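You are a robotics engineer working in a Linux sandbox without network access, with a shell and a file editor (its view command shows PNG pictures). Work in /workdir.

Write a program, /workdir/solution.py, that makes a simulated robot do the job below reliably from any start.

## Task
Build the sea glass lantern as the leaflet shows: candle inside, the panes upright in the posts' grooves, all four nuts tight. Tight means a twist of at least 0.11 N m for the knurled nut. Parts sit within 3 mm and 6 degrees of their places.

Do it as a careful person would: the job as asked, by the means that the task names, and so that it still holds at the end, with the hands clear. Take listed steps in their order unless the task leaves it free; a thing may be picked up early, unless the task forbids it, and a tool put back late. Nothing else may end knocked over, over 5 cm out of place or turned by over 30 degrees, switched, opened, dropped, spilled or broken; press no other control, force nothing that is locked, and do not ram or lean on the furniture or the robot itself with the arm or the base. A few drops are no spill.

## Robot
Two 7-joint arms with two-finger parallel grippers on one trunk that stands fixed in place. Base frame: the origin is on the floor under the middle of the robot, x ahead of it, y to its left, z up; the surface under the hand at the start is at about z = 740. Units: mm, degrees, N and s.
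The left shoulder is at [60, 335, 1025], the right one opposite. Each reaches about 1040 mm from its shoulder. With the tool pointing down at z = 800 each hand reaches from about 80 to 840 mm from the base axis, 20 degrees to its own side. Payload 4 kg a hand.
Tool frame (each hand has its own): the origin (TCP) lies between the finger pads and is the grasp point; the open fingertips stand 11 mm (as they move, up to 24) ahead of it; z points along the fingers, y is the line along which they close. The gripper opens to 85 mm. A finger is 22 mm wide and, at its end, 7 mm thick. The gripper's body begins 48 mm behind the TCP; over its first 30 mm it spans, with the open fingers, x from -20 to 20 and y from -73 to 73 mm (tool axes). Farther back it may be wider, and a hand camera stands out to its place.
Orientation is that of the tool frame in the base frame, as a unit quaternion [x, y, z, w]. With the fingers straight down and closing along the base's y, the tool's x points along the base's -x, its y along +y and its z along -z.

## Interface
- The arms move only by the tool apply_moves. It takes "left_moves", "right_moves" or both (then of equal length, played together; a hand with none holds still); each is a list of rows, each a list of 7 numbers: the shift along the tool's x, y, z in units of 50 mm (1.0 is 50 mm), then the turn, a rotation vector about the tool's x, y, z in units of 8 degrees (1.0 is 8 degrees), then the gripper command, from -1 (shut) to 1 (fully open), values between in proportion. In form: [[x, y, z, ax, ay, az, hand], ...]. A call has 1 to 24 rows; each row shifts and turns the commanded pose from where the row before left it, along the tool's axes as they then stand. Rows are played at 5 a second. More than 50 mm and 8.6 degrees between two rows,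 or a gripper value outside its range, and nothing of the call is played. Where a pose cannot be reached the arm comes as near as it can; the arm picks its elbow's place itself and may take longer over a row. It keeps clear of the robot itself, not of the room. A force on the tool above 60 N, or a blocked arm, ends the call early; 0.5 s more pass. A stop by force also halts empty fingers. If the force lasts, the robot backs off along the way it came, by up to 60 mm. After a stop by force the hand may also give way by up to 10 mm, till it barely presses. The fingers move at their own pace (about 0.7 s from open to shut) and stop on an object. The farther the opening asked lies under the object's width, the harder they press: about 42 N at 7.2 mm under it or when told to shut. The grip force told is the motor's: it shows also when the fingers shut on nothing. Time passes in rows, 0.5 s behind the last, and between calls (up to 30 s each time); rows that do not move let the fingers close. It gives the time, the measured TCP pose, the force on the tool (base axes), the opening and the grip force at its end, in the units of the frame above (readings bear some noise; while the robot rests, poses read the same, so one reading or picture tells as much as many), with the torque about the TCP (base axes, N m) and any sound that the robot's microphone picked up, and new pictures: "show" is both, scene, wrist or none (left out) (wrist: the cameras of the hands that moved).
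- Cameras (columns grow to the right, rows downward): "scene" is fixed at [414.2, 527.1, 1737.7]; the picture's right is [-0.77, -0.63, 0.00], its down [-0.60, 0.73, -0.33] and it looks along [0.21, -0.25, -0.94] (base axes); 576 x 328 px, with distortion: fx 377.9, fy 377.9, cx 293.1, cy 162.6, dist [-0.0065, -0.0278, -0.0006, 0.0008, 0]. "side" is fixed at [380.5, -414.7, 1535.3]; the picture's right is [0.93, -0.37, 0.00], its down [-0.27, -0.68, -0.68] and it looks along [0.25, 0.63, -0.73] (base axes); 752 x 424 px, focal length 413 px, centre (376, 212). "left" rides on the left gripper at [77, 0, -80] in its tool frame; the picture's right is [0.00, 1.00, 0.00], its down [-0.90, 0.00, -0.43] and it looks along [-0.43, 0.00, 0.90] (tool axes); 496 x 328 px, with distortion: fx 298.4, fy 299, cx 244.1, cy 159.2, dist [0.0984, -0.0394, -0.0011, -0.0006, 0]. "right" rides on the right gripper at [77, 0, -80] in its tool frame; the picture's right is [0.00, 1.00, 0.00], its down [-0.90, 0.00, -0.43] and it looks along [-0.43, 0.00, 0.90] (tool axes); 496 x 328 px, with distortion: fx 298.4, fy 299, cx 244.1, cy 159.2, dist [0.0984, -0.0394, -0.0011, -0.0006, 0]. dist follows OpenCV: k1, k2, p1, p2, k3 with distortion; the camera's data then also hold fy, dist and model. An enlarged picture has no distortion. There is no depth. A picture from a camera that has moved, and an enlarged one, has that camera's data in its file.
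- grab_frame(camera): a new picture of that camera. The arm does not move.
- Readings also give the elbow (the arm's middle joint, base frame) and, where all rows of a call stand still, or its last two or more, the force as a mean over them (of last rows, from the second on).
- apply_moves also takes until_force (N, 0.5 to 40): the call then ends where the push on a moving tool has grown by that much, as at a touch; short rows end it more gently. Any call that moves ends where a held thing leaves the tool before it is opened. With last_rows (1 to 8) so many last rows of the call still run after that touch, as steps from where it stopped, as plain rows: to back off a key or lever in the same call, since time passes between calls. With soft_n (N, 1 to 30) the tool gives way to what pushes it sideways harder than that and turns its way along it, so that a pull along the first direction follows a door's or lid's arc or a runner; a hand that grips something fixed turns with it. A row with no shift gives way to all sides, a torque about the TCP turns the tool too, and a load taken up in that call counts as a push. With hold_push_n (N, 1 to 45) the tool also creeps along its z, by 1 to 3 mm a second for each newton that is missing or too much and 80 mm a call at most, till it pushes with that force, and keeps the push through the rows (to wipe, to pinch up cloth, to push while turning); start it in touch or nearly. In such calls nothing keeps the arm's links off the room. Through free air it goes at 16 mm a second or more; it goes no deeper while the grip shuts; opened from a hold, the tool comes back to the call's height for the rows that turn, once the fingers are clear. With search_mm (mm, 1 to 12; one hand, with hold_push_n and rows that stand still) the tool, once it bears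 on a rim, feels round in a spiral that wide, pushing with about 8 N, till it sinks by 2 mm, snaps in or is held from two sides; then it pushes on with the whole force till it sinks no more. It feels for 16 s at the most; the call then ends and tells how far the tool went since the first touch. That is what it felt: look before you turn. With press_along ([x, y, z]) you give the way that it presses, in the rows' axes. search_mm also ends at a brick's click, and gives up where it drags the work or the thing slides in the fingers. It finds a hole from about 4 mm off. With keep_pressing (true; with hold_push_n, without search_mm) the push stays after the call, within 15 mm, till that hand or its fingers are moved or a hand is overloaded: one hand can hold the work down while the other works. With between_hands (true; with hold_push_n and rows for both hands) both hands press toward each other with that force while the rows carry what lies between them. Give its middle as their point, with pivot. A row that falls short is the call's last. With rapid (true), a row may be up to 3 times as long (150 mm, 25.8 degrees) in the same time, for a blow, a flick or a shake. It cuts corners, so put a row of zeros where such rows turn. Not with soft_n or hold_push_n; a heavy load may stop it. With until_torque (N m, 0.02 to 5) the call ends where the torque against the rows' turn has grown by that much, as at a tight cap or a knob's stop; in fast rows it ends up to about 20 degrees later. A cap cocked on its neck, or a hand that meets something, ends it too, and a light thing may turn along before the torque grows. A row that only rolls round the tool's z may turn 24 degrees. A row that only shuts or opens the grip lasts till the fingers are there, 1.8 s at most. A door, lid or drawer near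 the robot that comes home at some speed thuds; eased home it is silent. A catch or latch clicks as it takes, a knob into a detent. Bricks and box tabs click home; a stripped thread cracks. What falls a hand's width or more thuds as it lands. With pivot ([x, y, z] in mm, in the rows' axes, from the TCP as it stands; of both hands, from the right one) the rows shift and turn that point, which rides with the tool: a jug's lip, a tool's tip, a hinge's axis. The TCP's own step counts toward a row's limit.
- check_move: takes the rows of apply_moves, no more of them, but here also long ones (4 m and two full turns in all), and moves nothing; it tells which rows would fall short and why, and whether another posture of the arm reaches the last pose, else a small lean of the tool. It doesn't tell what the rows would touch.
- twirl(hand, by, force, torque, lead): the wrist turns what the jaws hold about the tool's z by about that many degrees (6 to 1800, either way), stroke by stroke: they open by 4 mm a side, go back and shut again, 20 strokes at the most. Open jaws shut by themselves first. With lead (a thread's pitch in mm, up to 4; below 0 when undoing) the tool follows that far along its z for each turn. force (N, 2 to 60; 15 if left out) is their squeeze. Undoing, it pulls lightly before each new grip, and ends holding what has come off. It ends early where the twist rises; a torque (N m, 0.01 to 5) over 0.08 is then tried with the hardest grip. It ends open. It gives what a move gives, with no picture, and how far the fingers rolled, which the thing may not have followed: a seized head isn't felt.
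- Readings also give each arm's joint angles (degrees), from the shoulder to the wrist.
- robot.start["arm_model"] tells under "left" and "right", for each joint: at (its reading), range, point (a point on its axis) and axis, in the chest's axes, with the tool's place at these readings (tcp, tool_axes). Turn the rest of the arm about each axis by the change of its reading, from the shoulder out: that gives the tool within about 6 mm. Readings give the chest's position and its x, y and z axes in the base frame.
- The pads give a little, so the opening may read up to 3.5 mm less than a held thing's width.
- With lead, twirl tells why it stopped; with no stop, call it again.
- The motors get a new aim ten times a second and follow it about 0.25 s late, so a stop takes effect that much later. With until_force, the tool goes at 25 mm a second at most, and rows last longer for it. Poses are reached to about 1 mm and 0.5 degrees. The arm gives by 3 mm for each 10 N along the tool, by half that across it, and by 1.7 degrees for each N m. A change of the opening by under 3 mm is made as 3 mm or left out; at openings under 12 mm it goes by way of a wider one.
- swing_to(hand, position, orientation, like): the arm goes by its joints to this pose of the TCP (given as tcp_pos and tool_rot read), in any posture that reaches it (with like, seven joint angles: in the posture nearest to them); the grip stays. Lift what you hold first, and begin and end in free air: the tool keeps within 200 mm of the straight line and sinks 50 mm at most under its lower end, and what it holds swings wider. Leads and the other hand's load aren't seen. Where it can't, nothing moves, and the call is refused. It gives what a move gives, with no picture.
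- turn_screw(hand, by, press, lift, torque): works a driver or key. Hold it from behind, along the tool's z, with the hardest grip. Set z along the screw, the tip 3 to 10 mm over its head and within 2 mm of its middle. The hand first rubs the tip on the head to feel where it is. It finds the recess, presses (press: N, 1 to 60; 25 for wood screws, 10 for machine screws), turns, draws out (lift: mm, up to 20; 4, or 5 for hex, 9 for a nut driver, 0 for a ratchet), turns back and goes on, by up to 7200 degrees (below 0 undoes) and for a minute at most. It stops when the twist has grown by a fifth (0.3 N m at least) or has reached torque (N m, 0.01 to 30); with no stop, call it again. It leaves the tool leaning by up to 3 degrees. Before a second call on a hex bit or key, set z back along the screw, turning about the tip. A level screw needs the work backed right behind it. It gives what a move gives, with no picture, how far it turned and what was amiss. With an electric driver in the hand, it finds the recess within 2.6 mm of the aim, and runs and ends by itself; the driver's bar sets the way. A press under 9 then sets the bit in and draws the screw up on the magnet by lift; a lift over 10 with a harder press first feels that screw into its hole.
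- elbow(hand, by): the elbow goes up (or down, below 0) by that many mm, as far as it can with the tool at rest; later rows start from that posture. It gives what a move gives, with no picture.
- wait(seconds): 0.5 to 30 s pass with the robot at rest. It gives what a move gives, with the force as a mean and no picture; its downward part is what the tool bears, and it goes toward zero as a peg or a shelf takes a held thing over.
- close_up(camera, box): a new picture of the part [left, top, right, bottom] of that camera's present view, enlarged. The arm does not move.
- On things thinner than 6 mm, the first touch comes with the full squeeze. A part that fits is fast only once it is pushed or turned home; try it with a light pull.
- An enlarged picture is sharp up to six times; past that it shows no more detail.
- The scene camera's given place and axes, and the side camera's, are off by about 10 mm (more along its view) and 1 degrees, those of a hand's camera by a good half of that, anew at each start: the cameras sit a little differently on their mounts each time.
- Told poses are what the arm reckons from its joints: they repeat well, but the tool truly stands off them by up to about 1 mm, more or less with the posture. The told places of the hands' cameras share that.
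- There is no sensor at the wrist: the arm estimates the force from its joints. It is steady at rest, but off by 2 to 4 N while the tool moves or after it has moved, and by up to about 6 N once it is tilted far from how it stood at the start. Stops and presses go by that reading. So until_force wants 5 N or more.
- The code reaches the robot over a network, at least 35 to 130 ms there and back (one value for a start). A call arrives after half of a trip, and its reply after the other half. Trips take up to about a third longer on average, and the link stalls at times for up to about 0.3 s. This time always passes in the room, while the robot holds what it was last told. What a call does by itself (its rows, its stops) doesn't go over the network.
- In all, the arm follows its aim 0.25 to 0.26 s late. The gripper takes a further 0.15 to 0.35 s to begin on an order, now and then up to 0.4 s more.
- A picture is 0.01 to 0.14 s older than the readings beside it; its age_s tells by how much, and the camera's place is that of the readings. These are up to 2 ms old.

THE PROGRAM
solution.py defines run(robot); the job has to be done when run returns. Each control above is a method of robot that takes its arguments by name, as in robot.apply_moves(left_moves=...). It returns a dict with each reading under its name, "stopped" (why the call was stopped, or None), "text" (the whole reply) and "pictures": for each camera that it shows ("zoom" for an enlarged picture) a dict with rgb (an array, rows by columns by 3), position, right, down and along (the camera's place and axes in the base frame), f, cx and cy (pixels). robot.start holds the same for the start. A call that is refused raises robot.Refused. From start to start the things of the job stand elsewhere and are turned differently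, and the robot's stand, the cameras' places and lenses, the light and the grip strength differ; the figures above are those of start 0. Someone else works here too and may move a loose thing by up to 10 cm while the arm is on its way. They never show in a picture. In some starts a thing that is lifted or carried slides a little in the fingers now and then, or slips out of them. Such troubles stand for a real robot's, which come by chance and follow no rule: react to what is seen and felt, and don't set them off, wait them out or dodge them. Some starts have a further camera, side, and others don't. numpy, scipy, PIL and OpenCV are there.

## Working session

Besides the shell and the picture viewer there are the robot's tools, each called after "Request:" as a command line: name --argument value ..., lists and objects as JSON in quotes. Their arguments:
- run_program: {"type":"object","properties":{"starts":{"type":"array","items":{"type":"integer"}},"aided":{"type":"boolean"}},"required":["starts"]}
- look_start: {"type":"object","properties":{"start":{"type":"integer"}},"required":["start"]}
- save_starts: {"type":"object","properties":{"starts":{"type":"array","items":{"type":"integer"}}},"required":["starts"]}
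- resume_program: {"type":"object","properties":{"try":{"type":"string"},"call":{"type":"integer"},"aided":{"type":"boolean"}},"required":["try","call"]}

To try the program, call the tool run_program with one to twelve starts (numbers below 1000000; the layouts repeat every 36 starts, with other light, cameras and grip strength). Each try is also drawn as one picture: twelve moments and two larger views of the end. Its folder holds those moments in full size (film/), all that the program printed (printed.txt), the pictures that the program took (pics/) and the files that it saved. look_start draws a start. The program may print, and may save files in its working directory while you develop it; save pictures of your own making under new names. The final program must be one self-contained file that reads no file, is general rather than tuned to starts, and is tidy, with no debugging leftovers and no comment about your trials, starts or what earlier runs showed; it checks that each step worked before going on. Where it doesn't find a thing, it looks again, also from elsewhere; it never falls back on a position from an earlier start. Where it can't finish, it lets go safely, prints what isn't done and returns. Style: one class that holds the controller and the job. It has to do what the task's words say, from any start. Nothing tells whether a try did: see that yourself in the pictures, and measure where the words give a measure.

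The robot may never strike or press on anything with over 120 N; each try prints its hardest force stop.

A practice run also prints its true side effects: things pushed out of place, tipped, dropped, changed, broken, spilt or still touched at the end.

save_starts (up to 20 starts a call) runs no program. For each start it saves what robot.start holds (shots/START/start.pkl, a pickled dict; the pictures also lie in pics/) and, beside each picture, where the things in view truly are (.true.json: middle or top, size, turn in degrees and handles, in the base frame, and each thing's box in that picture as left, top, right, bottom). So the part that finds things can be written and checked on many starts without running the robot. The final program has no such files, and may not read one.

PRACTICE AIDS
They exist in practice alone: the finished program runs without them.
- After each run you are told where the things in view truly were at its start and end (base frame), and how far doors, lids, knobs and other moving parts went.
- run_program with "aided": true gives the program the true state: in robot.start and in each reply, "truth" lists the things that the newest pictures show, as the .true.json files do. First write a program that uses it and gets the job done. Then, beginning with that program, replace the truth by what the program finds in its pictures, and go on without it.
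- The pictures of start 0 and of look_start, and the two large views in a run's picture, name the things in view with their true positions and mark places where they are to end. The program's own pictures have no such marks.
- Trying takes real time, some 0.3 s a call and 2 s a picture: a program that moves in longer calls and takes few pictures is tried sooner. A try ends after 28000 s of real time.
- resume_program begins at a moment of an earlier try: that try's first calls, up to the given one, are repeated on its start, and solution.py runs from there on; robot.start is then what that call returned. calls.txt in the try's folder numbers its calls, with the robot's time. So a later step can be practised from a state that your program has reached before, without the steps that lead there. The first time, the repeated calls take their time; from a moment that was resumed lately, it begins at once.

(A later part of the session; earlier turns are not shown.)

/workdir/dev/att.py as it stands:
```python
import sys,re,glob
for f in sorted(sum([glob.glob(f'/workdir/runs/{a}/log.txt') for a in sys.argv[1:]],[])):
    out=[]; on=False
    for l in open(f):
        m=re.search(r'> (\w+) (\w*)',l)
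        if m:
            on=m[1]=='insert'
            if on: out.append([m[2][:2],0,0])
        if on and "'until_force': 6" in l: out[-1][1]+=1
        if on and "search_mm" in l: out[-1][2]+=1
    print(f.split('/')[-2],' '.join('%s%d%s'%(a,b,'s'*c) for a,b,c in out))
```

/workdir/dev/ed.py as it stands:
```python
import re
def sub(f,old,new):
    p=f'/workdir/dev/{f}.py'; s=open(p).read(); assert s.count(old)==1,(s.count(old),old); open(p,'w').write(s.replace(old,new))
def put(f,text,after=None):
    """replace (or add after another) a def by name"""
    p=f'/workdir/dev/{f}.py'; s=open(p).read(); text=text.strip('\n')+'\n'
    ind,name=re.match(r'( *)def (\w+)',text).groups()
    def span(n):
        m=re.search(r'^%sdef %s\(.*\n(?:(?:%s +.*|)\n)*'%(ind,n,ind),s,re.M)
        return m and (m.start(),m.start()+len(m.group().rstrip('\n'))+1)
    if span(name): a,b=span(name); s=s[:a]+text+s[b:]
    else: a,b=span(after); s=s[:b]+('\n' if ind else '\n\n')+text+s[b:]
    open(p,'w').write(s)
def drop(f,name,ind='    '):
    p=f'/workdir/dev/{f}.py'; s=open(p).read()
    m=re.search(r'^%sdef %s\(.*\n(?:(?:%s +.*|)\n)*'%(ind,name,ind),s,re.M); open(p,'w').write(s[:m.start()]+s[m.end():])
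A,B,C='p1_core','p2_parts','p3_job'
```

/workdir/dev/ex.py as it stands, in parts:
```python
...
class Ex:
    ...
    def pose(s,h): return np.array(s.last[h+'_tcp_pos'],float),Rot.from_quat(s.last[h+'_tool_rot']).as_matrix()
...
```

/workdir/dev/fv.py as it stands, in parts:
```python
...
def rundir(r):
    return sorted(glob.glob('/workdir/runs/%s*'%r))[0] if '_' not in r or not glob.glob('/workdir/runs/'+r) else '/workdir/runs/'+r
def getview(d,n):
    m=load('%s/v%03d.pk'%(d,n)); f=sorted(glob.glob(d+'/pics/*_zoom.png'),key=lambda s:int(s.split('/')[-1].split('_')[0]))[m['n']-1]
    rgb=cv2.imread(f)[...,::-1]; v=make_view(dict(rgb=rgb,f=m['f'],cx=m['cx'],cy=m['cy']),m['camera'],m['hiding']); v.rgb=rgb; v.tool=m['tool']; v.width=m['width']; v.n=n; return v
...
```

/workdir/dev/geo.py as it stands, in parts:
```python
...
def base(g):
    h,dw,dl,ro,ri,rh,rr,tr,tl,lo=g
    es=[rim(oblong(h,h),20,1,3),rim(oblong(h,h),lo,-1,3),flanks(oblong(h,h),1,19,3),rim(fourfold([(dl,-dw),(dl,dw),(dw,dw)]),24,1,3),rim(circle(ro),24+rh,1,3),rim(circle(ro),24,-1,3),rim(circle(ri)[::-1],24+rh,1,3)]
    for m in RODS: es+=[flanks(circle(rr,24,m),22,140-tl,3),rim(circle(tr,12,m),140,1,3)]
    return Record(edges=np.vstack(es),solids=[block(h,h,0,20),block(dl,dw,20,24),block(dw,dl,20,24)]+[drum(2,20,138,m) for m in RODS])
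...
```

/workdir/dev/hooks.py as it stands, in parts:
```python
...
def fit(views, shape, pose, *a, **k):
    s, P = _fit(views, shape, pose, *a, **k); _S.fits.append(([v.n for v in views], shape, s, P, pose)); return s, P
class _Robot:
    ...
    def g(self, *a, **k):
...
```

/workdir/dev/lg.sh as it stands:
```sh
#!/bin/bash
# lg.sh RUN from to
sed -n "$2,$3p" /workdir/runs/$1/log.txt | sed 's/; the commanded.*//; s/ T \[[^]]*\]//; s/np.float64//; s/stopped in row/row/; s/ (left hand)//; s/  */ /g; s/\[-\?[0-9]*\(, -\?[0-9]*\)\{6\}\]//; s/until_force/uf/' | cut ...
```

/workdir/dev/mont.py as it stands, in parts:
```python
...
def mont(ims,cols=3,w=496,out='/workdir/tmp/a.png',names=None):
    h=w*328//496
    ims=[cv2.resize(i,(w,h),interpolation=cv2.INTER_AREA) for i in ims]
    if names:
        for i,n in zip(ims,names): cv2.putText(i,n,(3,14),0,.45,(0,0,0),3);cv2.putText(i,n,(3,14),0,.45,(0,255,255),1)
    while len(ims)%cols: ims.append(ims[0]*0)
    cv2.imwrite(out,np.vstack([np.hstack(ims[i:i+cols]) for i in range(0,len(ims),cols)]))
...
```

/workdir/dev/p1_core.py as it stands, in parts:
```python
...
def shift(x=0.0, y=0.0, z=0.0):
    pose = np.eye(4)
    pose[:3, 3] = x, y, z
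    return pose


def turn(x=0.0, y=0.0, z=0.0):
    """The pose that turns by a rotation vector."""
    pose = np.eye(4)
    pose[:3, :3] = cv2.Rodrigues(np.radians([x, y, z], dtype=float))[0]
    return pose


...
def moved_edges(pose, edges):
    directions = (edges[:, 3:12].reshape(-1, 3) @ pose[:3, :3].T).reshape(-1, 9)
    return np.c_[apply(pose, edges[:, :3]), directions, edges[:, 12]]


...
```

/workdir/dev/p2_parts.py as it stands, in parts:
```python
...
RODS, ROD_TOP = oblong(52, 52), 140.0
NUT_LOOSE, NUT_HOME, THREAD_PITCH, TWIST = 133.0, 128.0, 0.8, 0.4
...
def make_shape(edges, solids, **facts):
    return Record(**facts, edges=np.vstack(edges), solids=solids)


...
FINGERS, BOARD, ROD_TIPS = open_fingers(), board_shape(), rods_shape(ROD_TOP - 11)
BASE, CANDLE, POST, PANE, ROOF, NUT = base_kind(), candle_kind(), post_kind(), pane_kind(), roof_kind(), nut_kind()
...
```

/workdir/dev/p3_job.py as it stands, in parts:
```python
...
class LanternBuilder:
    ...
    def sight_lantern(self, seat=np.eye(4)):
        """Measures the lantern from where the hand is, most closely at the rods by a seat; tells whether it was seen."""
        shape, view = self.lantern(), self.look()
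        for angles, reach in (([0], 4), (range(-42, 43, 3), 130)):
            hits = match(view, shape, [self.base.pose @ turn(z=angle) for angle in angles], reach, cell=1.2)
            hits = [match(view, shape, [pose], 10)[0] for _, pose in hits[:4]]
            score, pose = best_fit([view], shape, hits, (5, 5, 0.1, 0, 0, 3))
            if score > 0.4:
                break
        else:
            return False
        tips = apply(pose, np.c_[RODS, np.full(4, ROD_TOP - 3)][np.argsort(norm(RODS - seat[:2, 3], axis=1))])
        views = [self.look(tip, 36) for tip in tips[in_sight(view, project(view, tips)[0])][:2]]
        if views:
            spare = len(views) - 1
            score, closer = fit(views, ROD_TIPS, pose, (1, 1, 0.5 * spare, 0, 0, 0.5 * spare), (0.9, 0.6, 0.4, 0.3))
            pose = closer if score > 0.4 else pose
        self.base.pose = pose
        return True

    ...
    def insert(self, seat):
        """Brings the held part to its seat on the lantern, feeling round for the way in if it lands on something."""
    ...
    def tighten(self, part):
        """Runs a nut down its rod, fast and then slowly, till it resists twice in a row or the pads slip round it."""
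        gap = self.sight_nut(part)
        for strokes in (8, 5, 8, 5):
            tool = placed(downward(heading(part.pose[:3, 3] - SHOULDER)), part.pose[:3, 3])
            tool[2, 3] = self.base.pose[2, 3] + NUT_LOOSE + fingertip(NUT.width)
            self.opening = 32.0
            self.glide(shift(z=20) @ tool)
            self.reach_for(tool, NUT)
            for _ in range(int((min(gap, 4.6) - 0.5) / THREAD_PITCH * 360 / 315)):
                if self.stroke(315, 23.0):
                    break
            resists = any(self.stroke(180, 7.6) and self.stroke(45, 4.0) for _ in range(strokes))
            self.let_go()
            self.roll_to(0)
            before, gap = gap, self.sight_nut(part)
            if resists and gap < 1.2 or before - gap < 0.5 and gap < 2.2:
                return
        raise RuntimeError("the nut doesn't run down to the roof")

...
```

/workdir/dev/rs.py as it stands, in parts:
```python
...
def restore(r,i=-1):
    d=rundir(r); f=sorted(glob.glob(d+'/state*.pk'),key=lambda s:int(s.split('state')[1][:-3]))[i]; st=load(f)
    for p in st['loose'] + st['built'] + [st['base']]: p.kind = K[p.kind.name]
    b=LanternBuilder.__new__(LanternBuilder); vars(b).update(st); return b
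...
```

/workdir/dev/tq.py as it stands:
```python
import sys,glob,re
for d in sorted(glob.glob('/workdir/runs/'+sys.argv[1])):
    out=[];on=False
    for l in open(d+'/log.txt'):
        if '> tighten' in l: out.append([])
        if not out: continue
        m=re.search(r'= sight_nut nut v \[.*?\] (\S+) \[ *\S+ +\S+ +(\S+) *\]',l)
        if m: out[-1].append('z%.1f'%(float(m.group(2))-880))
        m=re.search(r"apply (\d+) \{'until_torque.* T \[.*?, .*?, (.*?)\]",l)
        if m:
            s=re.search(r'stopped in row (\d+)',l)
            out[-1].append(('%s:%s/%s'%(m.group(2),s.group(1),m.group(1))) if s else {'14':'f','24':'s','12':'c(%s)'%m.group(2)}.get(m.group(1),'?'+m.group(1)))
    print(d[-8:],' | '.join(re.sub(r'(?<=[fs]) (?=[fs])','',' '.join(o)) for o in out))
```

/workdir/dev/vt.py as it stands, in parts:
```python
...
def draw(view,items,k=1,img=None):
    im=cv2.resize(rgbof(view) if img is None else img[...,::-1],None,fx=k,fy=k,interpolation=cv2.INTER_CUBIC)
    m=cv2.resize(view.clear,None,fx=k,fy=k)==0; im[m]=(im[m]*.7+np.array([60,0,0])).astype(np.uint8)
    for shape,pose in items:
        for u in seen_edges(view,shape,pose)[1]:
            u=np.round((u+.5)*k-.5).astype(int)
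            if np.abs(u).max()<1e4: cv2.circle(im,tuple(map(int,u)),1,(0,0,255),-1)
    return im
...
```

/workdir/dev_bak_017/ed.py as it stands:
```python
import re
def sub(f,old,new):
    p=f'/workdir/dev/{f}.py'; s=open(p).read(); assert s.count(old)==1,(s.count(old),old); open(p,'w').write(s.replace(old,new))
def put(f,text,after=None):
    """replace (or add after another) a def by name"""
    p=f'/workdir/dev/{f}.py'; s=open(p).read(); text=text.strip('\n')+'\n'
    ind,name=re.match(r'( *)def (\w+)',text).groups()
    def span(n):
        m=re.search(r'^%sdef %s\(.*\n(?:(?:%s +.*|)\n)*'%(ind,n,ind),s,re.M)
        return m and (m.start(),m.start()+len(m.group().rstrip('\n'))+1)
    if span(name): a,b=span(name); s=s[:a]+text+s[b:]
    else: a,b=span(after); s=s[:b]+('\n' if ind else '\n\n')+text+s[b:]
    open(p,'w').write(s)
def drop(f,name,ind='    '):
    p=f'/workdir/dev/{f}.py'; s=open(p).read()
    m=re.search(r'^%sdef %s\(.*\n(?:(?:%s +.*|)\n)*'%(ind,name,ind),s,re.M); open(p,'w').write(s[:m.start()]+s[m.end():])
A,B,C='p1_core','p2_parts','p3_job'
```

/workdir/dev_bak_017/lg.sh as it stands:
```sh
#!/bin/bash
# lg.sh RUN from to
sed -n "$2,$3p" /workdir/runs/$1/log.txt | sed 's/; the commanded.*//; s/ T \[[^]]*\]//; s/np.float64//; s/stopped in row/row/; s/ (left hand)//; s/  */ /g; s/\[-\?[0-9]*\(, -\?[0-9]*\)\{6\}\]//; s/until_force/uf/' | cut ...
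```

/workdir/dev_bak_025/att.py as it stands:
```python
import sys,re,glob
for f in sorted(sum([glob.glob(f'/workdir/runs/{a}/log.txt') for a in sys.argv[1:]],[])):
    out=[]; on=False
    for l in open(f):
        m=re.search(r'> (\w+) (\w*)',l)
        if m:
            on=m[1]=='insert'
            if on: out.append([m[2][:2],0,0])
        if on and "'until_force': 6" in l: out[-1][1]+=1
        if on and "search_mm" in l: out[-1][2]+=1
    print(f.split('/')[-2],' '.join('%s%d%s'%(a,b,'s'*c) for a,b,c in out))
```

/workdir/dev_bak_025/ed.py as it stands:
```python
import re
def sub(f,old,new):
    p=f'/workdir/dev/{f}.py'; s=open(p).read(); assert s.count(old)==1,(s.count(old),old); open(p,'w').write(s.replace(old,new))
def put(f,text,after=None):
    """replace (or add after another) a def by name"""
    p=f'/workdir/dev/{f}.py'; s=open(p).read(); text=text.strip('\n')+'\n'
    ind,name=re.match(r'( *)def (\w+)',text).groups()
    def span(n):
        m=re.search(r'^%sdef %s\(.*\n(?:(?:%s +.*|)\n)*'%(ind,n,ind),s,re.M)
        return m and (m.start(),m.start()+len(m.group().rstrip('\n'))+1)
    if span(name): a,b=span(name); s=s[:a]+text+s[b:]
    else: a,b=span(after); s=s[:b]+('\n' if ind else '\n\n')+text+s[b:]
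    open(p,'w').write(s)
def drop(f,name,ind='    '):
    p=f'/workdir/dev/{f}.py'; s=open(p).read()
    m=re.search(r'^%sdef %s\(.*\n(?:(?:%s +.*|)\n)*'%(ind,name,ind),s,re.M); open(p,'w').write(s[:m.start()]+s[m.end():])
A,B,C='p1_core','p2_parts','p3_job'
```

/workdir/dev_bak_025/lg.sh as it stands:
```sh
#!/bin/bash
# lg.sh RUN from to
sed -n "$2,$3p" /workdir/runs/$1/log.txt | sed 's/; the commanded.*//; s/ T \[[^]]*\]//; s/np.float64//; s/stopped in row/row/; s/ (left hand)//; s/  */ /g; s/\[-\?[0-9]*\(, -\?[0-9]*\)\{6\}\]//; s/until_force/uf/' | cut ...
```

View /workdir/runs/030_start163/film.png

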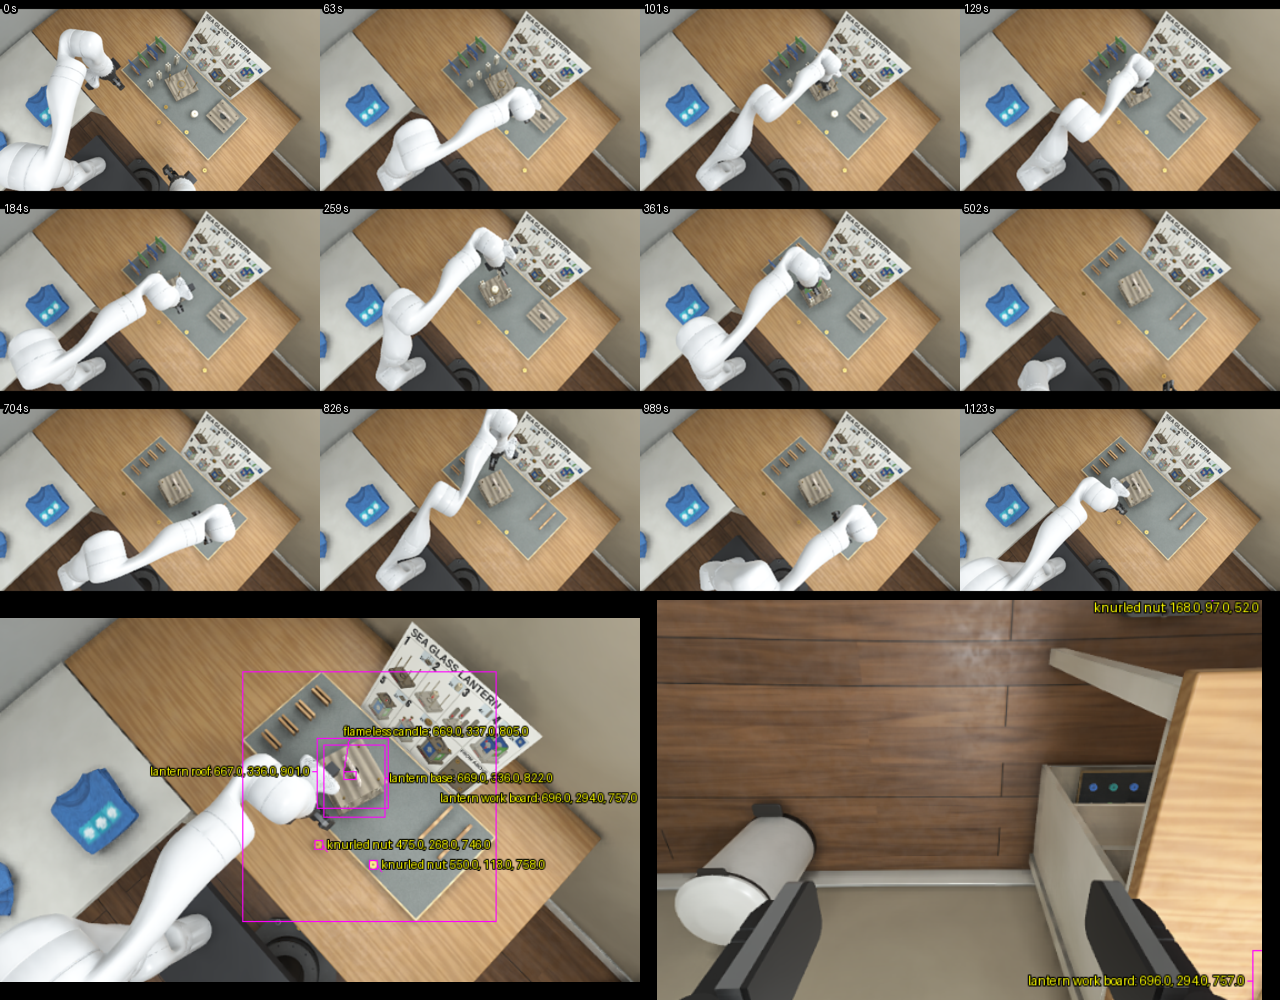

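```bash
cd /workdir; python3 dev/att.py '030_*' 2>&1 | cut -c1-260; python3 dev/tq.py '030_*' 2>&1 | cut -c1-150 | head -16; grep "sight nut" runs/030_start163/log.txt | grep " 8[89][0-9]\." | cut -c1-100 | head
```

```text
030_start154 ca1 po1 po1 po1 po1 pa1 pa1 pa1 pa1 ro1 nu2 nu1 nu11 nu1
030_start158 ca1 po1 po1 po1 po1 pa1 pa1 pa1 pa1 ro1 nu3 nu0 nu1 nu1 nu1
030_start159 ca1 po1 po1 po1 po1 pa1 pa1 pa1 pa1 ro1 nu1 nu2 nu2 nu1
030_start160 ca1 po1 po1 po1 po1 pa1 pa1 pa1 pa1 ro1 nu0 nu1 nu1 nu6 nu2
030_start162 ca1 po1 po1 po1 po1 pa1 pa2 pa1 pa1 pa1 ro1 nu1 nu1 nu1 nu1
030_start163 ca1 po1 po1 po1 po1 pa1 pa1 pa1 pa1 ro1 nu0 nu0
030_start165 ca1 po1 po1 po1 po1 pa1 pa1 pa1 pa1 ro1 nu1 nu1 nu1 nu1
030_start166 ca1 po1 po1 po1 po1 pa1 pa1 pa1 pa1 ro1 nu1 nu1 nu1 nu3
030_start169 ca1 po1 po1 po1 po1 pa1 pa1 pa1 pa1 ro1 nu1 nu1 nu1 nu1
030_start171 ca1 po1 po1 po1 po1 pa1 pa1 pa1 pa1 ro1 nu1 nu1 nu1 nu5
030_start177 ca1 po1 po1 po1 po1 pa1 pa1 pa1 pa1 ro1 nu1 nu1 nu1 nu1
030_start178 ca1 po1 po1 po1 po1 pa1 pa1 pa1 pa1 ro1 nu1 nu1 nu1 nu2
start154 z5.1 fffffsss -0.22:17/24 -0.46:4/12 z0.2 | z4.8 fffffsss -0.22:13/24 c(0.23) -0.07:5/24 -0.03:2/12 z0.0 | z5.0 fffffsss -0.28:16/24 c(-0.04)
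start158 z4.7 fffffsss 0.01:15/24 0.09:12/12 z0.0 | z4.6 fffffsss -0.23:14/24 -0.16:10/12 z-0.2 | z4.5 fffffsss -0.3:14/24 -0.2:10/12 z-0.4 | z4.3 fff
start159 z4.7 ffffssssssss z0.4 ss 0.03:12/24 0.07:4/12 z0.4 | z4.5 ffffsssss 0.04:8/24 c(0.13) ss z0.1 0.01:4/24 c(0.08) ssss z0.2 | z5.0 fffffsss 0.
start160 z6.1 fffffsss -0.11:15/24 0.1:3/12 z0.5 | z5.6 fffffsss -0.2:13/24 -0.11:8/12 z0.5 | z5.1 fffffsss -0.1:16/24 -0.19:3/12 z0.9 | z5.4 fffffsss
start162 z4.5 fffffsss -0.08:11/24 -0.18:3/12 z-0.2 | z4.5 fffffsss -0.08:11/24 -0.1:3/12 z-0.2 | z4.4 fffffsss -0.32:17/24 -0.12:3/12 z-0.4 | z4.5 ff
start163 
start165 z5.5 fffffsss 0.13:14/24 0.19:10/12 z1.0 | z6.1 fffffssss 0.18:5/24 0.01:3/12 z0.5 | z6.0 fffffssssss 0.16:12/24 c(0.09) -0.06:7/24 0.05:5/12
start166 z4.9 ffffssssssss z0.1 sss 0.1:21/24 c(0.21) 0.1:16/24 c(0.19) z0.7 | z5.4 fffffssssssss z0.8 ss 0.15:11/24 c(0.05) -0.07:8/24 c(0.15) s z0.3
start169 z4.8 fffffsss -0.11:17/24 0.1:5/12 z-0.1 | z5.2 fffffssss 0.07:2/24 -0.04:9/12 z-0.2 | z5.1 fffffsss -0.17:19/24 0.08:7/12 z-0.1 | z5.1 fffff
start171 z3.9 ffffsssss -0.33:6/24 -0.2:7/12 z-0.3 | z4.3 fffffssss -0.11:24/24 c(-0.15) ss -0.09:2/24 -0.04:8/12 z-0.2 | z3.8 ffffssssss -0.1:2/24 c(
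start177 z5.0 fffffsss -0.03:16/24 c(0.32) s -0.03:5/24 0.18:3/12 z-0.0 | z4.7 fffffsss -0.13:15/24 c(0.09) 0.0:5/24 0.05:3/12 z0.0 | z4.6 fffffsss -0
start178 z4.5 ffff 0.07:3/14 s 0.08:5/24 c(-0.18) ssssss z-0.3 s -0.01:4/24 0.21:12/12 z-0.0 | z4.0 fffffsss -0.09:18/24 -0.02:6/12 z-0.1 | z4.2 fffff
 655.5   = sight nut v [150] 0.31 [667.38 337.47 883.96] y130.8 t34.5
 659.2   = sight nut v [151] 0.46 [661.34 315.86 891.3 ] y-27.5 t90.0
 662.9   = sight nut v [152] 0.27 [672.89 316.15 891.3 ] y90.8 t90.0
 666.5   = sight nut v [153] 0.41 [658.37 327.25 891.3 ] y-40.3 t90.0
 798.2   = sight nut v [181] 0.30 [647.17 334.55 891.3 ] y15.3 t90.0
 802.1   = sight nut v [182] 0.30 [680.55 327.42 891.3 ] y156.2 t90.0
 829.9   = sight nut v [187] 0.30 [675.58 317.51 891.3 ] y99.3 t90.0
 833.5   = sight nut v [188] 0.44 [661.72 316.59 891.3 ] y-27.8 t90.0
 928.6   = sight nut v [206] 0.30 [648.53 331.92 891.3 ] y-155.2 t90.0
 932.8   = sight nut v [207] 0.30 [680.23 325.99 891.3 ] y155.1 t90.0
```

```bash
cd /workdir; n=$(grep -n "doesn't go into" runs/030_start162/log.txt | head -1 | cut -d: -f1); dev/lg.sh 030_start162 $((n-36)) $((n+2)) 150; grep "= off" runs/030_start162/log.txt | cut -c1-90 | head -16
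```

```text
 247.8 .164 apply 1 [643.6 287. 866.3] F [0.5, 1.0, -0.4] w 34.0 0.2  
 249.2 .165 apply 4 [642.9 286.4 898.8] F [0.1, 0.4, -1.5] w 34.0 0.1  
 249.2 = off pane True [0.15 0.13] [-0.48 -0. 0.03] TRUE []
 249.2 > mount_part pane rt403
 249.2 > examine pane rt403
 251.9 .167 apply 9 [673.2 489.1 941.4] F [-0.2, -0.1, -1.0] w 34.0 0.0  
 251.9 = sight pane v [71] 0.71 [680.4 495.17 752. ] y90.0 t0.0
 251.9 = plan ('0.9', 'pick', '[680.4 492.84 842.22] y90.0 t170.0', 'place', '[598.35 233.5 866.31] y-86.1 t170.0', 'lean', (0.0))
 251.9 > take pane rt406
 255.7 .169 apply 14 [680.3 492.1 902.5] F [-0.5, 0.4, 0.0] w 34.0 0.0  
 255.7 = sight pane v [72] 0.94 [680.54 495.07 752. ] y90.0 t0.0
 256.7 .171 apply 2 [679.7 493. 878. ] F [-0.7, -0.1, -0.5] w 34.0 0.1  
 258.9 .172 apply 8 {'uf': 8} [680.6 492.6 842.2] F [0.4, 1.0, -0.6] w 34.0 0.0  
 260.3 .173 apply 1 [680.7 492.5 842.3] F [0.7, 1.2, -0.5] w 4.8 41.7  
 262.0 .174 apply 6 [681.6 492.8 878.6] F [-0.4, 0.9, -3.1] w 4.8 41.4  
 262.0 = slid pane [ 0. -0. 0.] [-0. -0. 0.] foot [0. 0. 0.]
 262.0 > insert pane rt416
 267.5 .176 apply 24 [ 557.1 281.3 1007.5] F [1.9, 0.3, 0.3] w 4.8 41.5  
 269.3 .177 apply 6 [ 526.6 229.3 1003.6] F [0.9, 1.1, -1.8] w 4.8 41.5  
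 269.3 = slid pane [ 0. -0. 0.] [-0. -0. 0.] foot [0. 0. 0.]
 269.3 = sight_lantern ? v [74] 0.62 [649.68 234.65 752.15] y94.2 t0.0
 269.3 = sight_lantern ? v [75, 76] 0.86 [650.35 234.75 752.02] y93.9 t0.0
 269.3 = moved [-0.04 0.05 -0.07] 0.06 True
 271.2 .181 apply 5 [599.2 233.6 991.8] F [-0.7, 0.4, 0.3] w 4.8 41.4  
 272.2 .182 apply 2 [598.1 233.2 983.5] F [0.6, -1.0, -0.3] w 4.8 41.8  
 275.5 .183 apply 23 {'uf': 6} [598.3 233.4 968.3] F [0.1, 2.0, 2.9] w 4.8 41.2  row 14: TOUCH
 276.9 .184 apply 4 [597.9 233.1 991.2] F [1.3, -0.4, -2.4] w 4.8 41.8  
 278.3 .186 apply 4 [ 528.5 228.4 1005.9] F [0.5, -0.4, -1.3] w 4.8 41.2  
 278.3 = slid pane [ 0. -0. 0.] [-0. -0. 0.] foot [0. 0. 0.]
 278.3 = sight_lantern ? v [78] 0.62 [650.24 234.13 752.06] y94.1 t0.0
 278.3 = sight_lantern ? v [79, 80] 0.86 [650.65 234.66 752.22] y94.0 t0.0
 278.3 = moved [ 0.3 -0.09 0.19] 0.11 True
 280.1 .190 apply 4 [598.8 233.8 991.4] F [0.8, 1.5, -1.4] w 4.8 41.7  
 281.0 .191 apply 2 [598. 233.9 983.2] F [1.0, 0.8, 0.0] w 4.8 41.3  
 284.4 .192 apply 22 {'uf': 6} [599.3 234.2 967.8] F [0.6, -0.7, 1.5] w 4.8 41.6  row 14: TOUCH
 285.9 .193 apply 4 [598.5 233.7 991.4] F [0.1, 0.8, -2.0] w 4.8 41.2  
 285.9 !! insert the pane doesn't go into its place
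 285.9 !! mount_part the pane doesn't go into its place
 285.9 > empty_hand pane rt458
  88.8  = off candle True [ 0.71 -0.25] [-0.09  0.1  -0.  ] TRUE []
 120.9  = off post True [0.6  0.27] [ 0.2  -0.03 -0.15] TRUE []
 151.7  = off post True [-1.06 -0.26] [-0.01  0.25 -0.29] TRUE []
 182.8  = off post True [-0.65  0.65] [ 0.14  0.05 -0.05] TRUE []
 213.7  = off post True [1.22 1.35] [0.21 0.03 0.04] TRUE []
 249.2  = off pane True [0.15 0.13] [-0.48 -0.    0.03] TRUE []
 395.9  = off pane True [-1.61 -1.42] [-0.75  0.13 -0.21] TRUE []
 432.6  = off pane True [-1.45  0.52] [ 0.   -0.07 -0.18] TRUE []
 471.1  = off pane True [-0.78  0.31] [-0.3   0.24 -0.16] TRUE []
 474.7  = off post True [0.85 0.67] [ 0.02 -0.07 -5.95] TRUE []
 474.7  = off post True [-0.69 -0.23] [-0.06 -0.08  3.02] TRUE []
 474.7  = off post True [-0.15 -0.18] [-0.15  0.04 -1.69] TRUE []
 474.7  = off post True [ 0.33 -0.25] [-0.13 -0.03  1.93] TRUE []
 491.8  = off post True [0.77 0.38] [-0.07 -0.07 -0.16] TRUE []
 491.8  = off post True [-0.22  0.09] [-0.02 -0.17  0.1 ] TRUE []
 491.8  = off post True [-0.07 -0.43] [-0.2   0.01 -1.74] TRUE []
```

```bash
cd /workdir; cat > dev/sc.py <<'EOF'
import sys,re,glob,collections
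import numpy as np
D=collections.defaultdict(list)
for f in sorted(sum([glob.glob(f'/workdir/runs/{a}/log.txt') for a in sys.argv[1:]],[])):
    for l in open(f):
        m=re.search(r'= (\w+) (\S+) v (\[.*?\]) ([-\d.]+)',l)
        if m: D[m[1],m[2],min(m[3].count(',')+1,2)].append((float(m[4]),f.split('/')[-2][9:]+m[3].split(',')[0].replace('[',':').strip(']')))
for k,v in sorted(D.items()):
    v.sort(); print(*k,'n',len(v),'med %.2f'%v[len(v)//2][0],' '.join('%.2f(%s)'%x for x in v[:6]))
EOF
python3 dev/sc.py '030_start15*' '030_start16[^3]' '030_start17*' '026*'
```

```text
calibrate ? 1 n 15 med 0.92 0.89(158:1) 0.90(171:1) 0.90(178:1) 0.91(107:1) 0.91(111:1) 0.92(100:1)
calibrate ? 2 n 15 med 0.95 0.95(102:2) 0.95(104:2) 0.95(107:2) 0.95(110:2) 0.95(111:2) 0.95(112:2)
gauge candle 1 n 30 med 0.79 0.43(100:24) 0.71(171:27) 0.72(163:30) 0.73(111:22) 0.73(159:40) 0.74(110:24)
gauge nut 1 n 135 med 0.86 0.65(154:121) 0.67(110:132) 0.67(111:128) 0.70(154:123) 0.70(154:128) 0.75(104:119)
gauge pane 1 n 71 med 0.91 0.78(102:81) 0.80(102:82) 0.81(102:83) 0.85(111:74) 0.86(110:71) 0.86(110:80)
gauge post 1 n 121 med 0.75 0.68(107:39) 0.68(163:55) 0.69(102:56) 0.69(111:38) 0.69(154:45) 0.70(107:57)
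gauge roof 1 n 30 med 0.68 0.60(102:138) 0.61(107:111) 0.62(110:114) 0.63(154:114) 0.64(104:110) 0.65(110:112)
sight base 1 n 7 med 0.83 0.81(158:19) 0.82(112:18) 0.82(163:22) 0.83(110:18) 0.84(100:18) 0.84(171:19)
sight candle 1 n 40 med 0.92 0.03(159:20) 0.51(100:23) 0.86(171:24) 0.88(110:23) 0.89(111:19) 0.89(154:24)
sight nut 1 n 230 med 0.89 0.01(163:185) 0.01(163:186) 0.01(163:228) 0.01(163:229) 0.02(112:153) 0.18(163:169)
sight pane 1 n 128 med 0.88 0.68(163:92) 0.69(158:68) 0.69(158:75) 0.69(163:71) 0.70(171:68) 0.70(171:75)
sight post 1 n 122 med 0.77 0.67(104:54) 0.70(163:63) 0.70(171:59) 0.71(163:45) 0.71(178:55) 0.71(60:36)
sight roof 1 n 30 med 0.79 0.75(111:116) 0.76(163:107) 0.76(60:118) 0.77(102:135) 0.77(110:111) 0.77(112:118)
sight_lantern ? 1 n 268 med 0.64 0.44(107:167) 0.45(107:162) 0.46(100:172) 0.46(111:142) 0.46(112:166) 0.46(60:186)
sight_lantern ? 2 n 268 med 0.83 0.16(111:174) 0.17(111:169) 0.24(60:150) 0.25(102:189) 0.25(177:160) 0.29(107:145)
sight_nut nut 2 n 119 med 0.88 0.83(111:177) 0.84(111:133) 0.84(111:146) 0.84(111:159) 0.85(110:170) 0.85(111:161)
```

```bash
cd /workdir; python3 dev/sc.py '030_start15*' '030_start16[!3]' '030_start17*' '026*' | grep "sight nut\|lantern"; python3 dev/fv.py 026_start100 4 380 23 24 172 172r; cp tmp/a.png tmp/b.png; python3 dev/fv.py 026_start111 4 380 142 174 169 174r; python3 -c "
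from PIL import Image
a,b=Image.open('tmp/b.png'),Image.open('tmp/a.png'); c=Image.new('RGB',(a.width,a.height+b.height)); c.paste(a,(0,0)); c.paste(b,(0,a.height)); c.save('tmp/a.png')"
```

```text
sight nut 1 n 203 med 0.90 0.02(112:153) 0.67(60:178) 0.68(107:11) 0.70(107:138) 0.70(107:175) 0.73(166:161)
sight_lantern ? 1 n 344 med 0.63 0.44(107:167) 0.44(169:159) 0.45(107:162) 0.45(160:166) 0.45(165:133) 0.46(100:172)
sight_lantern ? 2 n 344 med 0.83 0.16(111:174) 0.17(111:169) 0.24(160:180) 0.24(60:150) 0.25(102:189) 0.25(177:160)
```

View /workdir/tmp/a.png

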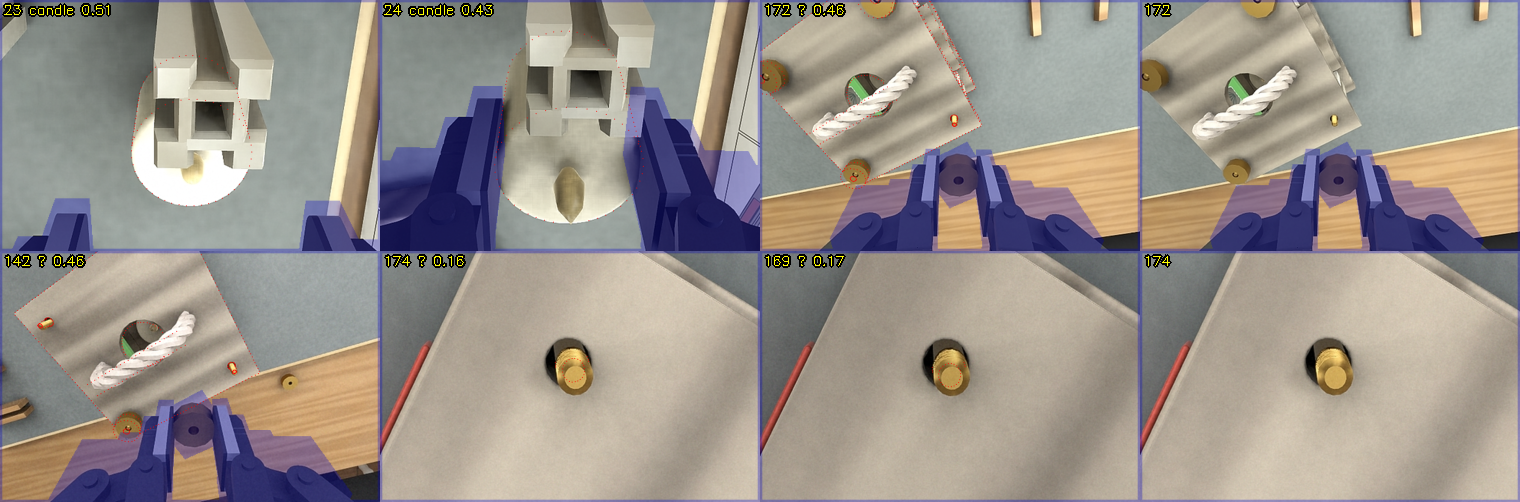

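```bash
cd /workdir; cat > dev/na.py <<'EOF'
import sys,re,glob
import numpy as np
np.set_printoptions(precision=1,suppress=True)
V=lambda s: np.array(list(map(float,s.split())))
for f in sorted(sum([glob.glob(f'/workdir/runs/{a}/log.txt') for a in sys.argv[1:]],[])):
    out=[]; on=False
    for l in open(f):
        if '> insert nut' in l: on=True; att=[]; sc=[]; g=[]
        if not on: continue
        m=re.search(r"until_force': 6\} \[(.*?)\]",l)
        if m: att.append(V(m[1]))
        m=re.search(r'= sight_lantern \? v \[.*?\] ([-\d.]+)',l)
        if m: sc.append(m[1][1:])
        m=re.search(r'= gauge nut v \[.*?\] ([-\d.]+)',l)
        if m: g.append(m[1][1:])
        m=re.search(r'= slid nut \[(.*?)\] \[(.*?)\]',l)
        if m: g.append('%.1f,%.1f,r%.0f'%(V(m[1])[0],V(m[1])[2],V(m[2])[1]))
        m=re.search(r'= sight_nut nut v \[.*?\] \S+ \[(.*?)\]',l)
        if m and att:
            on=False
            if len(att)>1 or len(sys.argv)>5: print(f.split('/')[-2][9:],len(att),'lant',*sc,'gauge',*g,'ok-first',(att[-1]-att[0])[:2],'seen-first',(V(m[1])-att[0])[:2],'z',np.array([a[2] for a in att])-att[-1][2])
EOF
python3 dev/na.py '030*' '026*' | cut -c1-260
```

```text
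102 4 lant .48 .53 .47 .55 gauge .84 0.1,-0.1,r0 .84 -0.1,0.1,r-1 ok-first [ 0.2 -0.8] seen-first [ 0.4 -0.8] z [7.3 7.4 7.3 0. ]
102 2 lant .57 .25 .54 .30 gauge .83 -0.0,0.0,r-0 .84 -0.0,0.0,r-0 ok-first [-0.5  0.1] seen-first [-0.8  0.7] z [6.8 0. ]
107 6 lant .51 .29 .54 .44 gauge .81 0.0,-0.1,r0 .81 -0.0,0.0,r0 ok-first [-1.6 -0.4] seen-first [-1.3  0. ] z [7.2 7.2 7.1 7.2 7.4 0. ]
107 5 lant .45 .46 .44 .47 gauge .84 0.0,-0.0,r0 .84 0.0,-0.0,r0 ok-first [-1.8  1. ] seen-first [-1.9  1.2] z [7.3 6.5 7.4 7.6 0. ]
110 2 lant .47 .81 .48 .80 gauge .86 -0.0,-0.0,r-0 .86 0.0,0.0,r0 ok-first [-0.9 -0.3] seen-first [-0.8 -0.2] z [6.7 0. ]
111 2 lant .52 .17 .49 .16 gauge .78 0.1,-0.1,r0 .78 -0.0,0.0,r0 ok-first [-1.6  0.6] seen-first [-1.9  0.5] z [7.4 0. ]
60 3 lant .51 .58 .54 .68 gauge .81 0.0,-0.0,r-0 .85 0.0,-0.0,r0 ok-first [-1.2 -1. ] seen-first [-1.2 -0.6] z [6.7 7.4 0. ]
60 2 lant .52 .42 .52 .43 gauge .81 0.0,-0.1,r0 .81 -0.0,0.0,r-0 ok-first [-2. -1.] seen-first [-2.1 -1. ] z [7.2 0. ]
154 2 lant .57 .81 .57 .90 gauge .70 -0.0,0.1,r-0 .70 -0.0,0.0,r0 ok-first [-0.2  0.2] seen-first [ 1.7 -1.3] z [6.2 0. ]
154 11 lant .57 .73 .57 .72 .59 .92 gauge .88 -0.1,0.2,r-1 .87 0.0,0.2,r-1 .89 0.1,0.0,r-0 ok-first [-2.5  0.1] seen-first [ 5.7 -1.7] z [6.8 6.9 7.1 6.8 6.7 6.7 5.9 7.  7.3 6.7 0. ]
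158 3 lant .53 .48 .52 .52 gauge .84 0.0,-0.0,r0 .85 -0.0,0.0,r0 ok-first [-0.5 -0.6] seen-first [-0.7 -0.8] z [7.4 8.7 0. ]
159 2 lant .50 .86 .54 .88 gauge .86 -0.1,0.1,r0 .87 -0.0,0.0,r0 ok-first [-0.7 -0.4] seen-first [-0.8 -1. ] z [7.3 0. ]
159 2 lant .56 .65 .56 .66 gauge .82 0.0,-0.1,r0 .83 -0.0,0.0,r-0 ok-first [-1.1 -0.8] seen-first [-1.3 -0.8] z [6.2 0. ]
160 6 lant .47 .37 .45 .29 gauge .81 -0.0,0.0,r-0 .80 -0.0,0.0,r-0 ok-first [-1.7 -0.8] seen-first [-1.4 -0.8] z [6.6 6.4 7.4 7.4 7.2 0. ]
160 2 lant .48 .24 .46 .47 gauge .85 0.1,-0.1,r0 .85 0.0,-0.0,r-0 ok-first [-1.1 -0.3] seen-first [-1.1 -0.3] z [6.7 0. ]
166 3 lant .55 .53 .55 .52 gauge .95 -1.2,0.8,r4 .96 0.3,-0.8,r1 ok-first [ 0.4 -1.7] seen-first [  2.7 -15.3] z [7.4 7.5 0. ]
171 5 lant .54 .36 .54 .34 gauge .92 0.2,-0.1,r-0 .92 0.0,-0.0,r-0 ok-first [-0.8  0.4] seen-first [ 5.6 -1.2] z [7.1 7.6 7.4 7.3 0. ]
178 2 lant .54 .38 .55 .38 gauge .82 -0.1,0.2,r0 .82 -0.0,0.0,r-0 ok-first [-0.6 -0.2] seen-first [-0.9  0.1] z [6. 0.]
```

```bash
cd /workdir; cat dev/rs.py; sed -n 1,40p dev/fv.py
```

```text
from fv import *
import time
K = {k.name: k for k in (BASE, CANDLE, POST, PANE, ROOF, NUT)}
def restore(r,i=-1):
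    d=rundir(r); f=sorted(glob.glob(d+'/state*.pk'),key=lambda s:int(s.split('state')[1][:-3]))[i]; st=load(f)
    for p in st['loose'] + st['built'] + [st['base']]: p.kind = K[p.kind.name]
    b=LanternBuilder.__new__(LanternBuilder); vars(b).update(st); return b
if __name__=='__main__':
  for r,n,k,i in (('027_start113',37,'candle',1),('027_start114',37,'candle',1),('027_start116',37,'candle',1),('027_start114',49,'candle',2),('027_start116',56,'candle',-1),('027_start113',456,'post',-1),('027_start114',494,'post',-1)):
    b=restore(r,i); v=getview(rundir(r),n); b.look=lambda *a:v
    p=[p for p in b.loose if p.kind.name==k][0]; t=time.time(); ok=b.sight(p,True)
    print(r,n,ok,'%.2f'%support([v],p.kind,p.pose),p.pose[:3,3].round(),'%.0f %.0f'%(heading(p.pose[:3,2]),tilt_of(p.pose)),end=' ')
    if n==494:
        v=getview(rundir(r),495); print(b.sight(p),'%.2f'%support([v],p.kind,p.pose),p.pose[:3,3].round(),tilt_of(p.pose),end=' ')
    b.take=lambda p,pl:print('cost %.1f pitch %.0f goal tilt %.0f'%(pl.cost,180-tilt_of(pl.grip),tilt_of(pl.goal)),end=' '); b.set_down=lambda g:0
    try: b.shift_over(p)
    except RuntimeError as e: print(e,end='')
    print('%.1fs'%(time.time()-t))
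"""fv.py RUN [cols width] v1 v2 ... : views with their fits drawn"""
import sys; sys.path.insert(0,'/workdir/dev')
from vt import *
from p3_job import *
def rundir(r):
    return sorted(glob.glob('/workdir/runs/%s*'%r))[0] if '_' not in r or not glob.glob('/workdir/runs/'+r) else '/workdir/runs/'+r
def getview(d,n):
    m=load('%s/v%03d.pk'%(d,n)); f=sorted(glob.glob(d+'/pics/*_zoom.png'),key=lambda s:int(s.split('/')[-1].split('_')[0]))[m['n']-1]
    rgb=cv2.imread(f)[...,::-1]; v=make_view(dict(rgb=rgb,f=m['f'],cx=m['cx'],cy=m['cy']),m['camera'],m['hiding']); v.rgb=rgb; v.tool=m['tool']; v.width=m['width']; v.n=n; return v
def getfits(d):
    out=[]
    with open(d+'/fits.pk','rb') as f:
        while True:
            try: out.append(pickle.load(f))
            except EOFError: return out
if __name__=='__main__':
    d=rundir(sys.argv[1]); cols,w=int(sys.argv[2]),int(sys.argv[3]); F=getfits(d); ims=[]; names=[]
    for a in sys.argv[4:]:
        n=int(a.rstrip('r')); v=getview(d,n); mine=[f for f in F if n in f[0]] if a[-1]!='r' else []
        ims.append(draw(v,[(Record(edges=f[1].astype(float),solids=f[2]),f[4]) for f in mine],2,v.rgb.copy())); names.append('%d '%n+' '.join('%s %.2f'%(f[7],f[3]) for f in mine))
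    mont(ims,cols,w,names=names)
```

```bash
cd /workdir/dev; python3 - <<'EOF'
from ed import *
sub(C,'''            spare = len(views) - 1
            score, closer = fit(views, ROD_TIPS, pose, (1, 1, 0.5 * spare, 0, 0, 0.5 * spare), (0.9, 0.6, 0.4, 0.3))
''','''            nuts = [moved_edges(part.seat, NUT.edges[::3]) for part in self.built if part.kind is NUT]
            shape, spare = make_shape([ROD_TIPS.edges] + nuts, shape.solids), 0.5 * (len(views) - 1)
            score, closer = fit(views, shape, pose, (1, 1, spare, 0, 0, spare), (0.9, 0.6, 0.4, 0.3))
''')
sub(C,'''            if score > 0.4:
                break
        else:
            return False
        tips''','''            if score > 0.35:
                break
        else:
            return False
        tips''')
sub(C,'''and gap < 2.2:
                return''','''and gap < 2.2:
                part.seat = shift(*part.seat[:2, 3], NUT_HOME)
                return''')
EOF
cat > nl.py <<'EOF'
from rs import *
import re,p3_job
np.set_printoptions(precision=1,suppress=True)
V=lambda s: np.array(list(map(float,s.split())))
_f=p3_job.fit; last=[]
def f2(*a,**k):
    r=_f(*a,**k); last.append((r[0],a[2],r[1],a[0],a[1])); return r
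p3_job.fit=f2
def cases(pats):
  for f in sorted(sum([glob.glob(f'/workdir/runs/{a}/log.txt') for a in pats],[])):
    r=f.split('/')[-2]; k=-1; on=False
    for l in open(f):
        if '> mount_part' in l: k+=1
        if '> insert nut' in l: on=True; vs=[]; old=[]
        if not on: continue
        m=re.search(r'= sight_lantern \? v \[(.*?)\] (\S+) \[(.*?)\] y(\S+)',l)
        if m: vs.append(eval('['+m[1]+']')); old.append((float(m[2]),shift(*V(m[3]))@turn(z=float(m[4]))))
        m=re.search(r'= sight_nut nut v \[.*?\] \S+ \[(.*?)\]',l)
        if m and vs:
            on=False; b=restore(r,k); true=V(m[1])
            for p in b.built:
                if p.kind is NUT: p.seat=shift(*p.seat[:2,3],NUT_HOME)
            seat=min((shift(*rod,133) for rod in RODS),key=lambda s:norm((b.base.pose@s)[:2,3]-true[:2]))
            yield r,b,seat,vs[0]+vs[1],true,old
if __name__=='__main__':
  E=[]
  for r,b,seat,vs,true,old in cases(sys.argv[1:]):
    it=iter(vs); b.look=lambda *a:getview(rundir(r),next(it)); del last[:]
    try: b.sight_lantern(seat)
    except StopIteration: continue
    o=old[1][1] if old[1][0]>0.4 else old[0][1]
    e=[(P@seat)[:2,3]-true[:2] for P in (o,last[-1][1],b.base.pose)]; E.append([norm(x) for x in e]+[last[-2][0],last[-1][0]])
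    if max(E[-1][0],E[-1][2])>1.0: print(r[9:],vs,*e,'%.2f %.2f'%(last[-2][0],last[-1][0]),'z %.1f'%b.base.pose[2,3])
  E=np.array(E); print(len(E),'rms',np.sqrt((E**2).mean(0)).round(2).tolist(),E.min(0).round(2).tolist(),E.max(0))
EOF
python3 nl.py '030*' '026*'
```

```text
102 [157, 158, 159] [-0.5  1.2] [-0.   0.3] [-0.5  1.2] 0.48 0.53 z 751.5
102 [175, 176, 177] [0.7 0.3] [ 1.3 -0.1] [ 0.9 -0.9] 0.50 0.65 z 751.2
104 [133, 134, 135] [ 1.3 -0.1] [ 1.  -0.2] [ 0.4 -0.4] 0.61 0.89 z 752.1
107 [144, 145, 146] [ 1.1 -0.2] [ 1.  -0.3] [ 0.9 -0.2] 0.54 0.71 z 752.2
107 [162, 163, 164] [1.2 0.2] [1.3 0.5] [1.2 0.2] 0.45 0.46 z 752.0
111 [168, 169, 170] [ 1.2 -0.5] [ 0.7 -0.2] [ 0.3 -0.2] 0.54 0.79 z 753.2
60 [131, 132, 133] [1.1 0.8] [1.1 1.2] [1.  0.7] 0.51 0.58 z 753.1
60 [162, 163, 164] [0.8 0.1] [ 1.3 -0.2] [1.3 0.1] 0.57 0.74 z 752.9
159 [165, 166, 167] [0.9 0.6] [0.9 0.6] [0.9 0.6] 0.66 0.88 z 752.4
160 [161, 162, 163] [1.3 0.4] [1.3 0.4] [1.3 0.4] 0.47 0.37 z 752.4
160 [179, 180, 181] [1.8 0.6] [1.9 0.5] [1.1 0.3] 0.52 0.79 z 752.4
76 rms [0.64, 0.77, 0.59, 0.56, 0.8] [0.09, 0.03, 0.09, 0.45, 0.37] [1.9 2.  1.4 0.7 0.9]
```

```bash
cd /workdir/dev; cat > /tmp/t2.py <<'EOF'
import sys; sys.path.insert(0,'/workdir/dev')
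from nl import *
ims=[];names=[]
for r,b,seat,vs,true,old in cases(['026_start102','026_start107','026_start60','030_start160']):
    if (r[9:],vs[0]) not in (('102',157),('107',162),('60',131),('160',161)): continue
    it=iter(vs); b.look=lambda *a:getview(rundir(r),next(it)); del last[:]; b.sight_lantern(seat)
    s,P0,P,views,shape=last[-1]
    for v in views:
        im=draw(v,[(shape,P)],2,v.rgb.copy()); h,w=im.shape[:2]; ims.append(im[h//6:5*h//6,w//4:3*w//4]); names.append('%s %d %.2f'%(r[9:],v.n,s))
mont(ims,4,380,names=names)
EOF
python3 /tmp/t2.py
```

```text
(no output)
```

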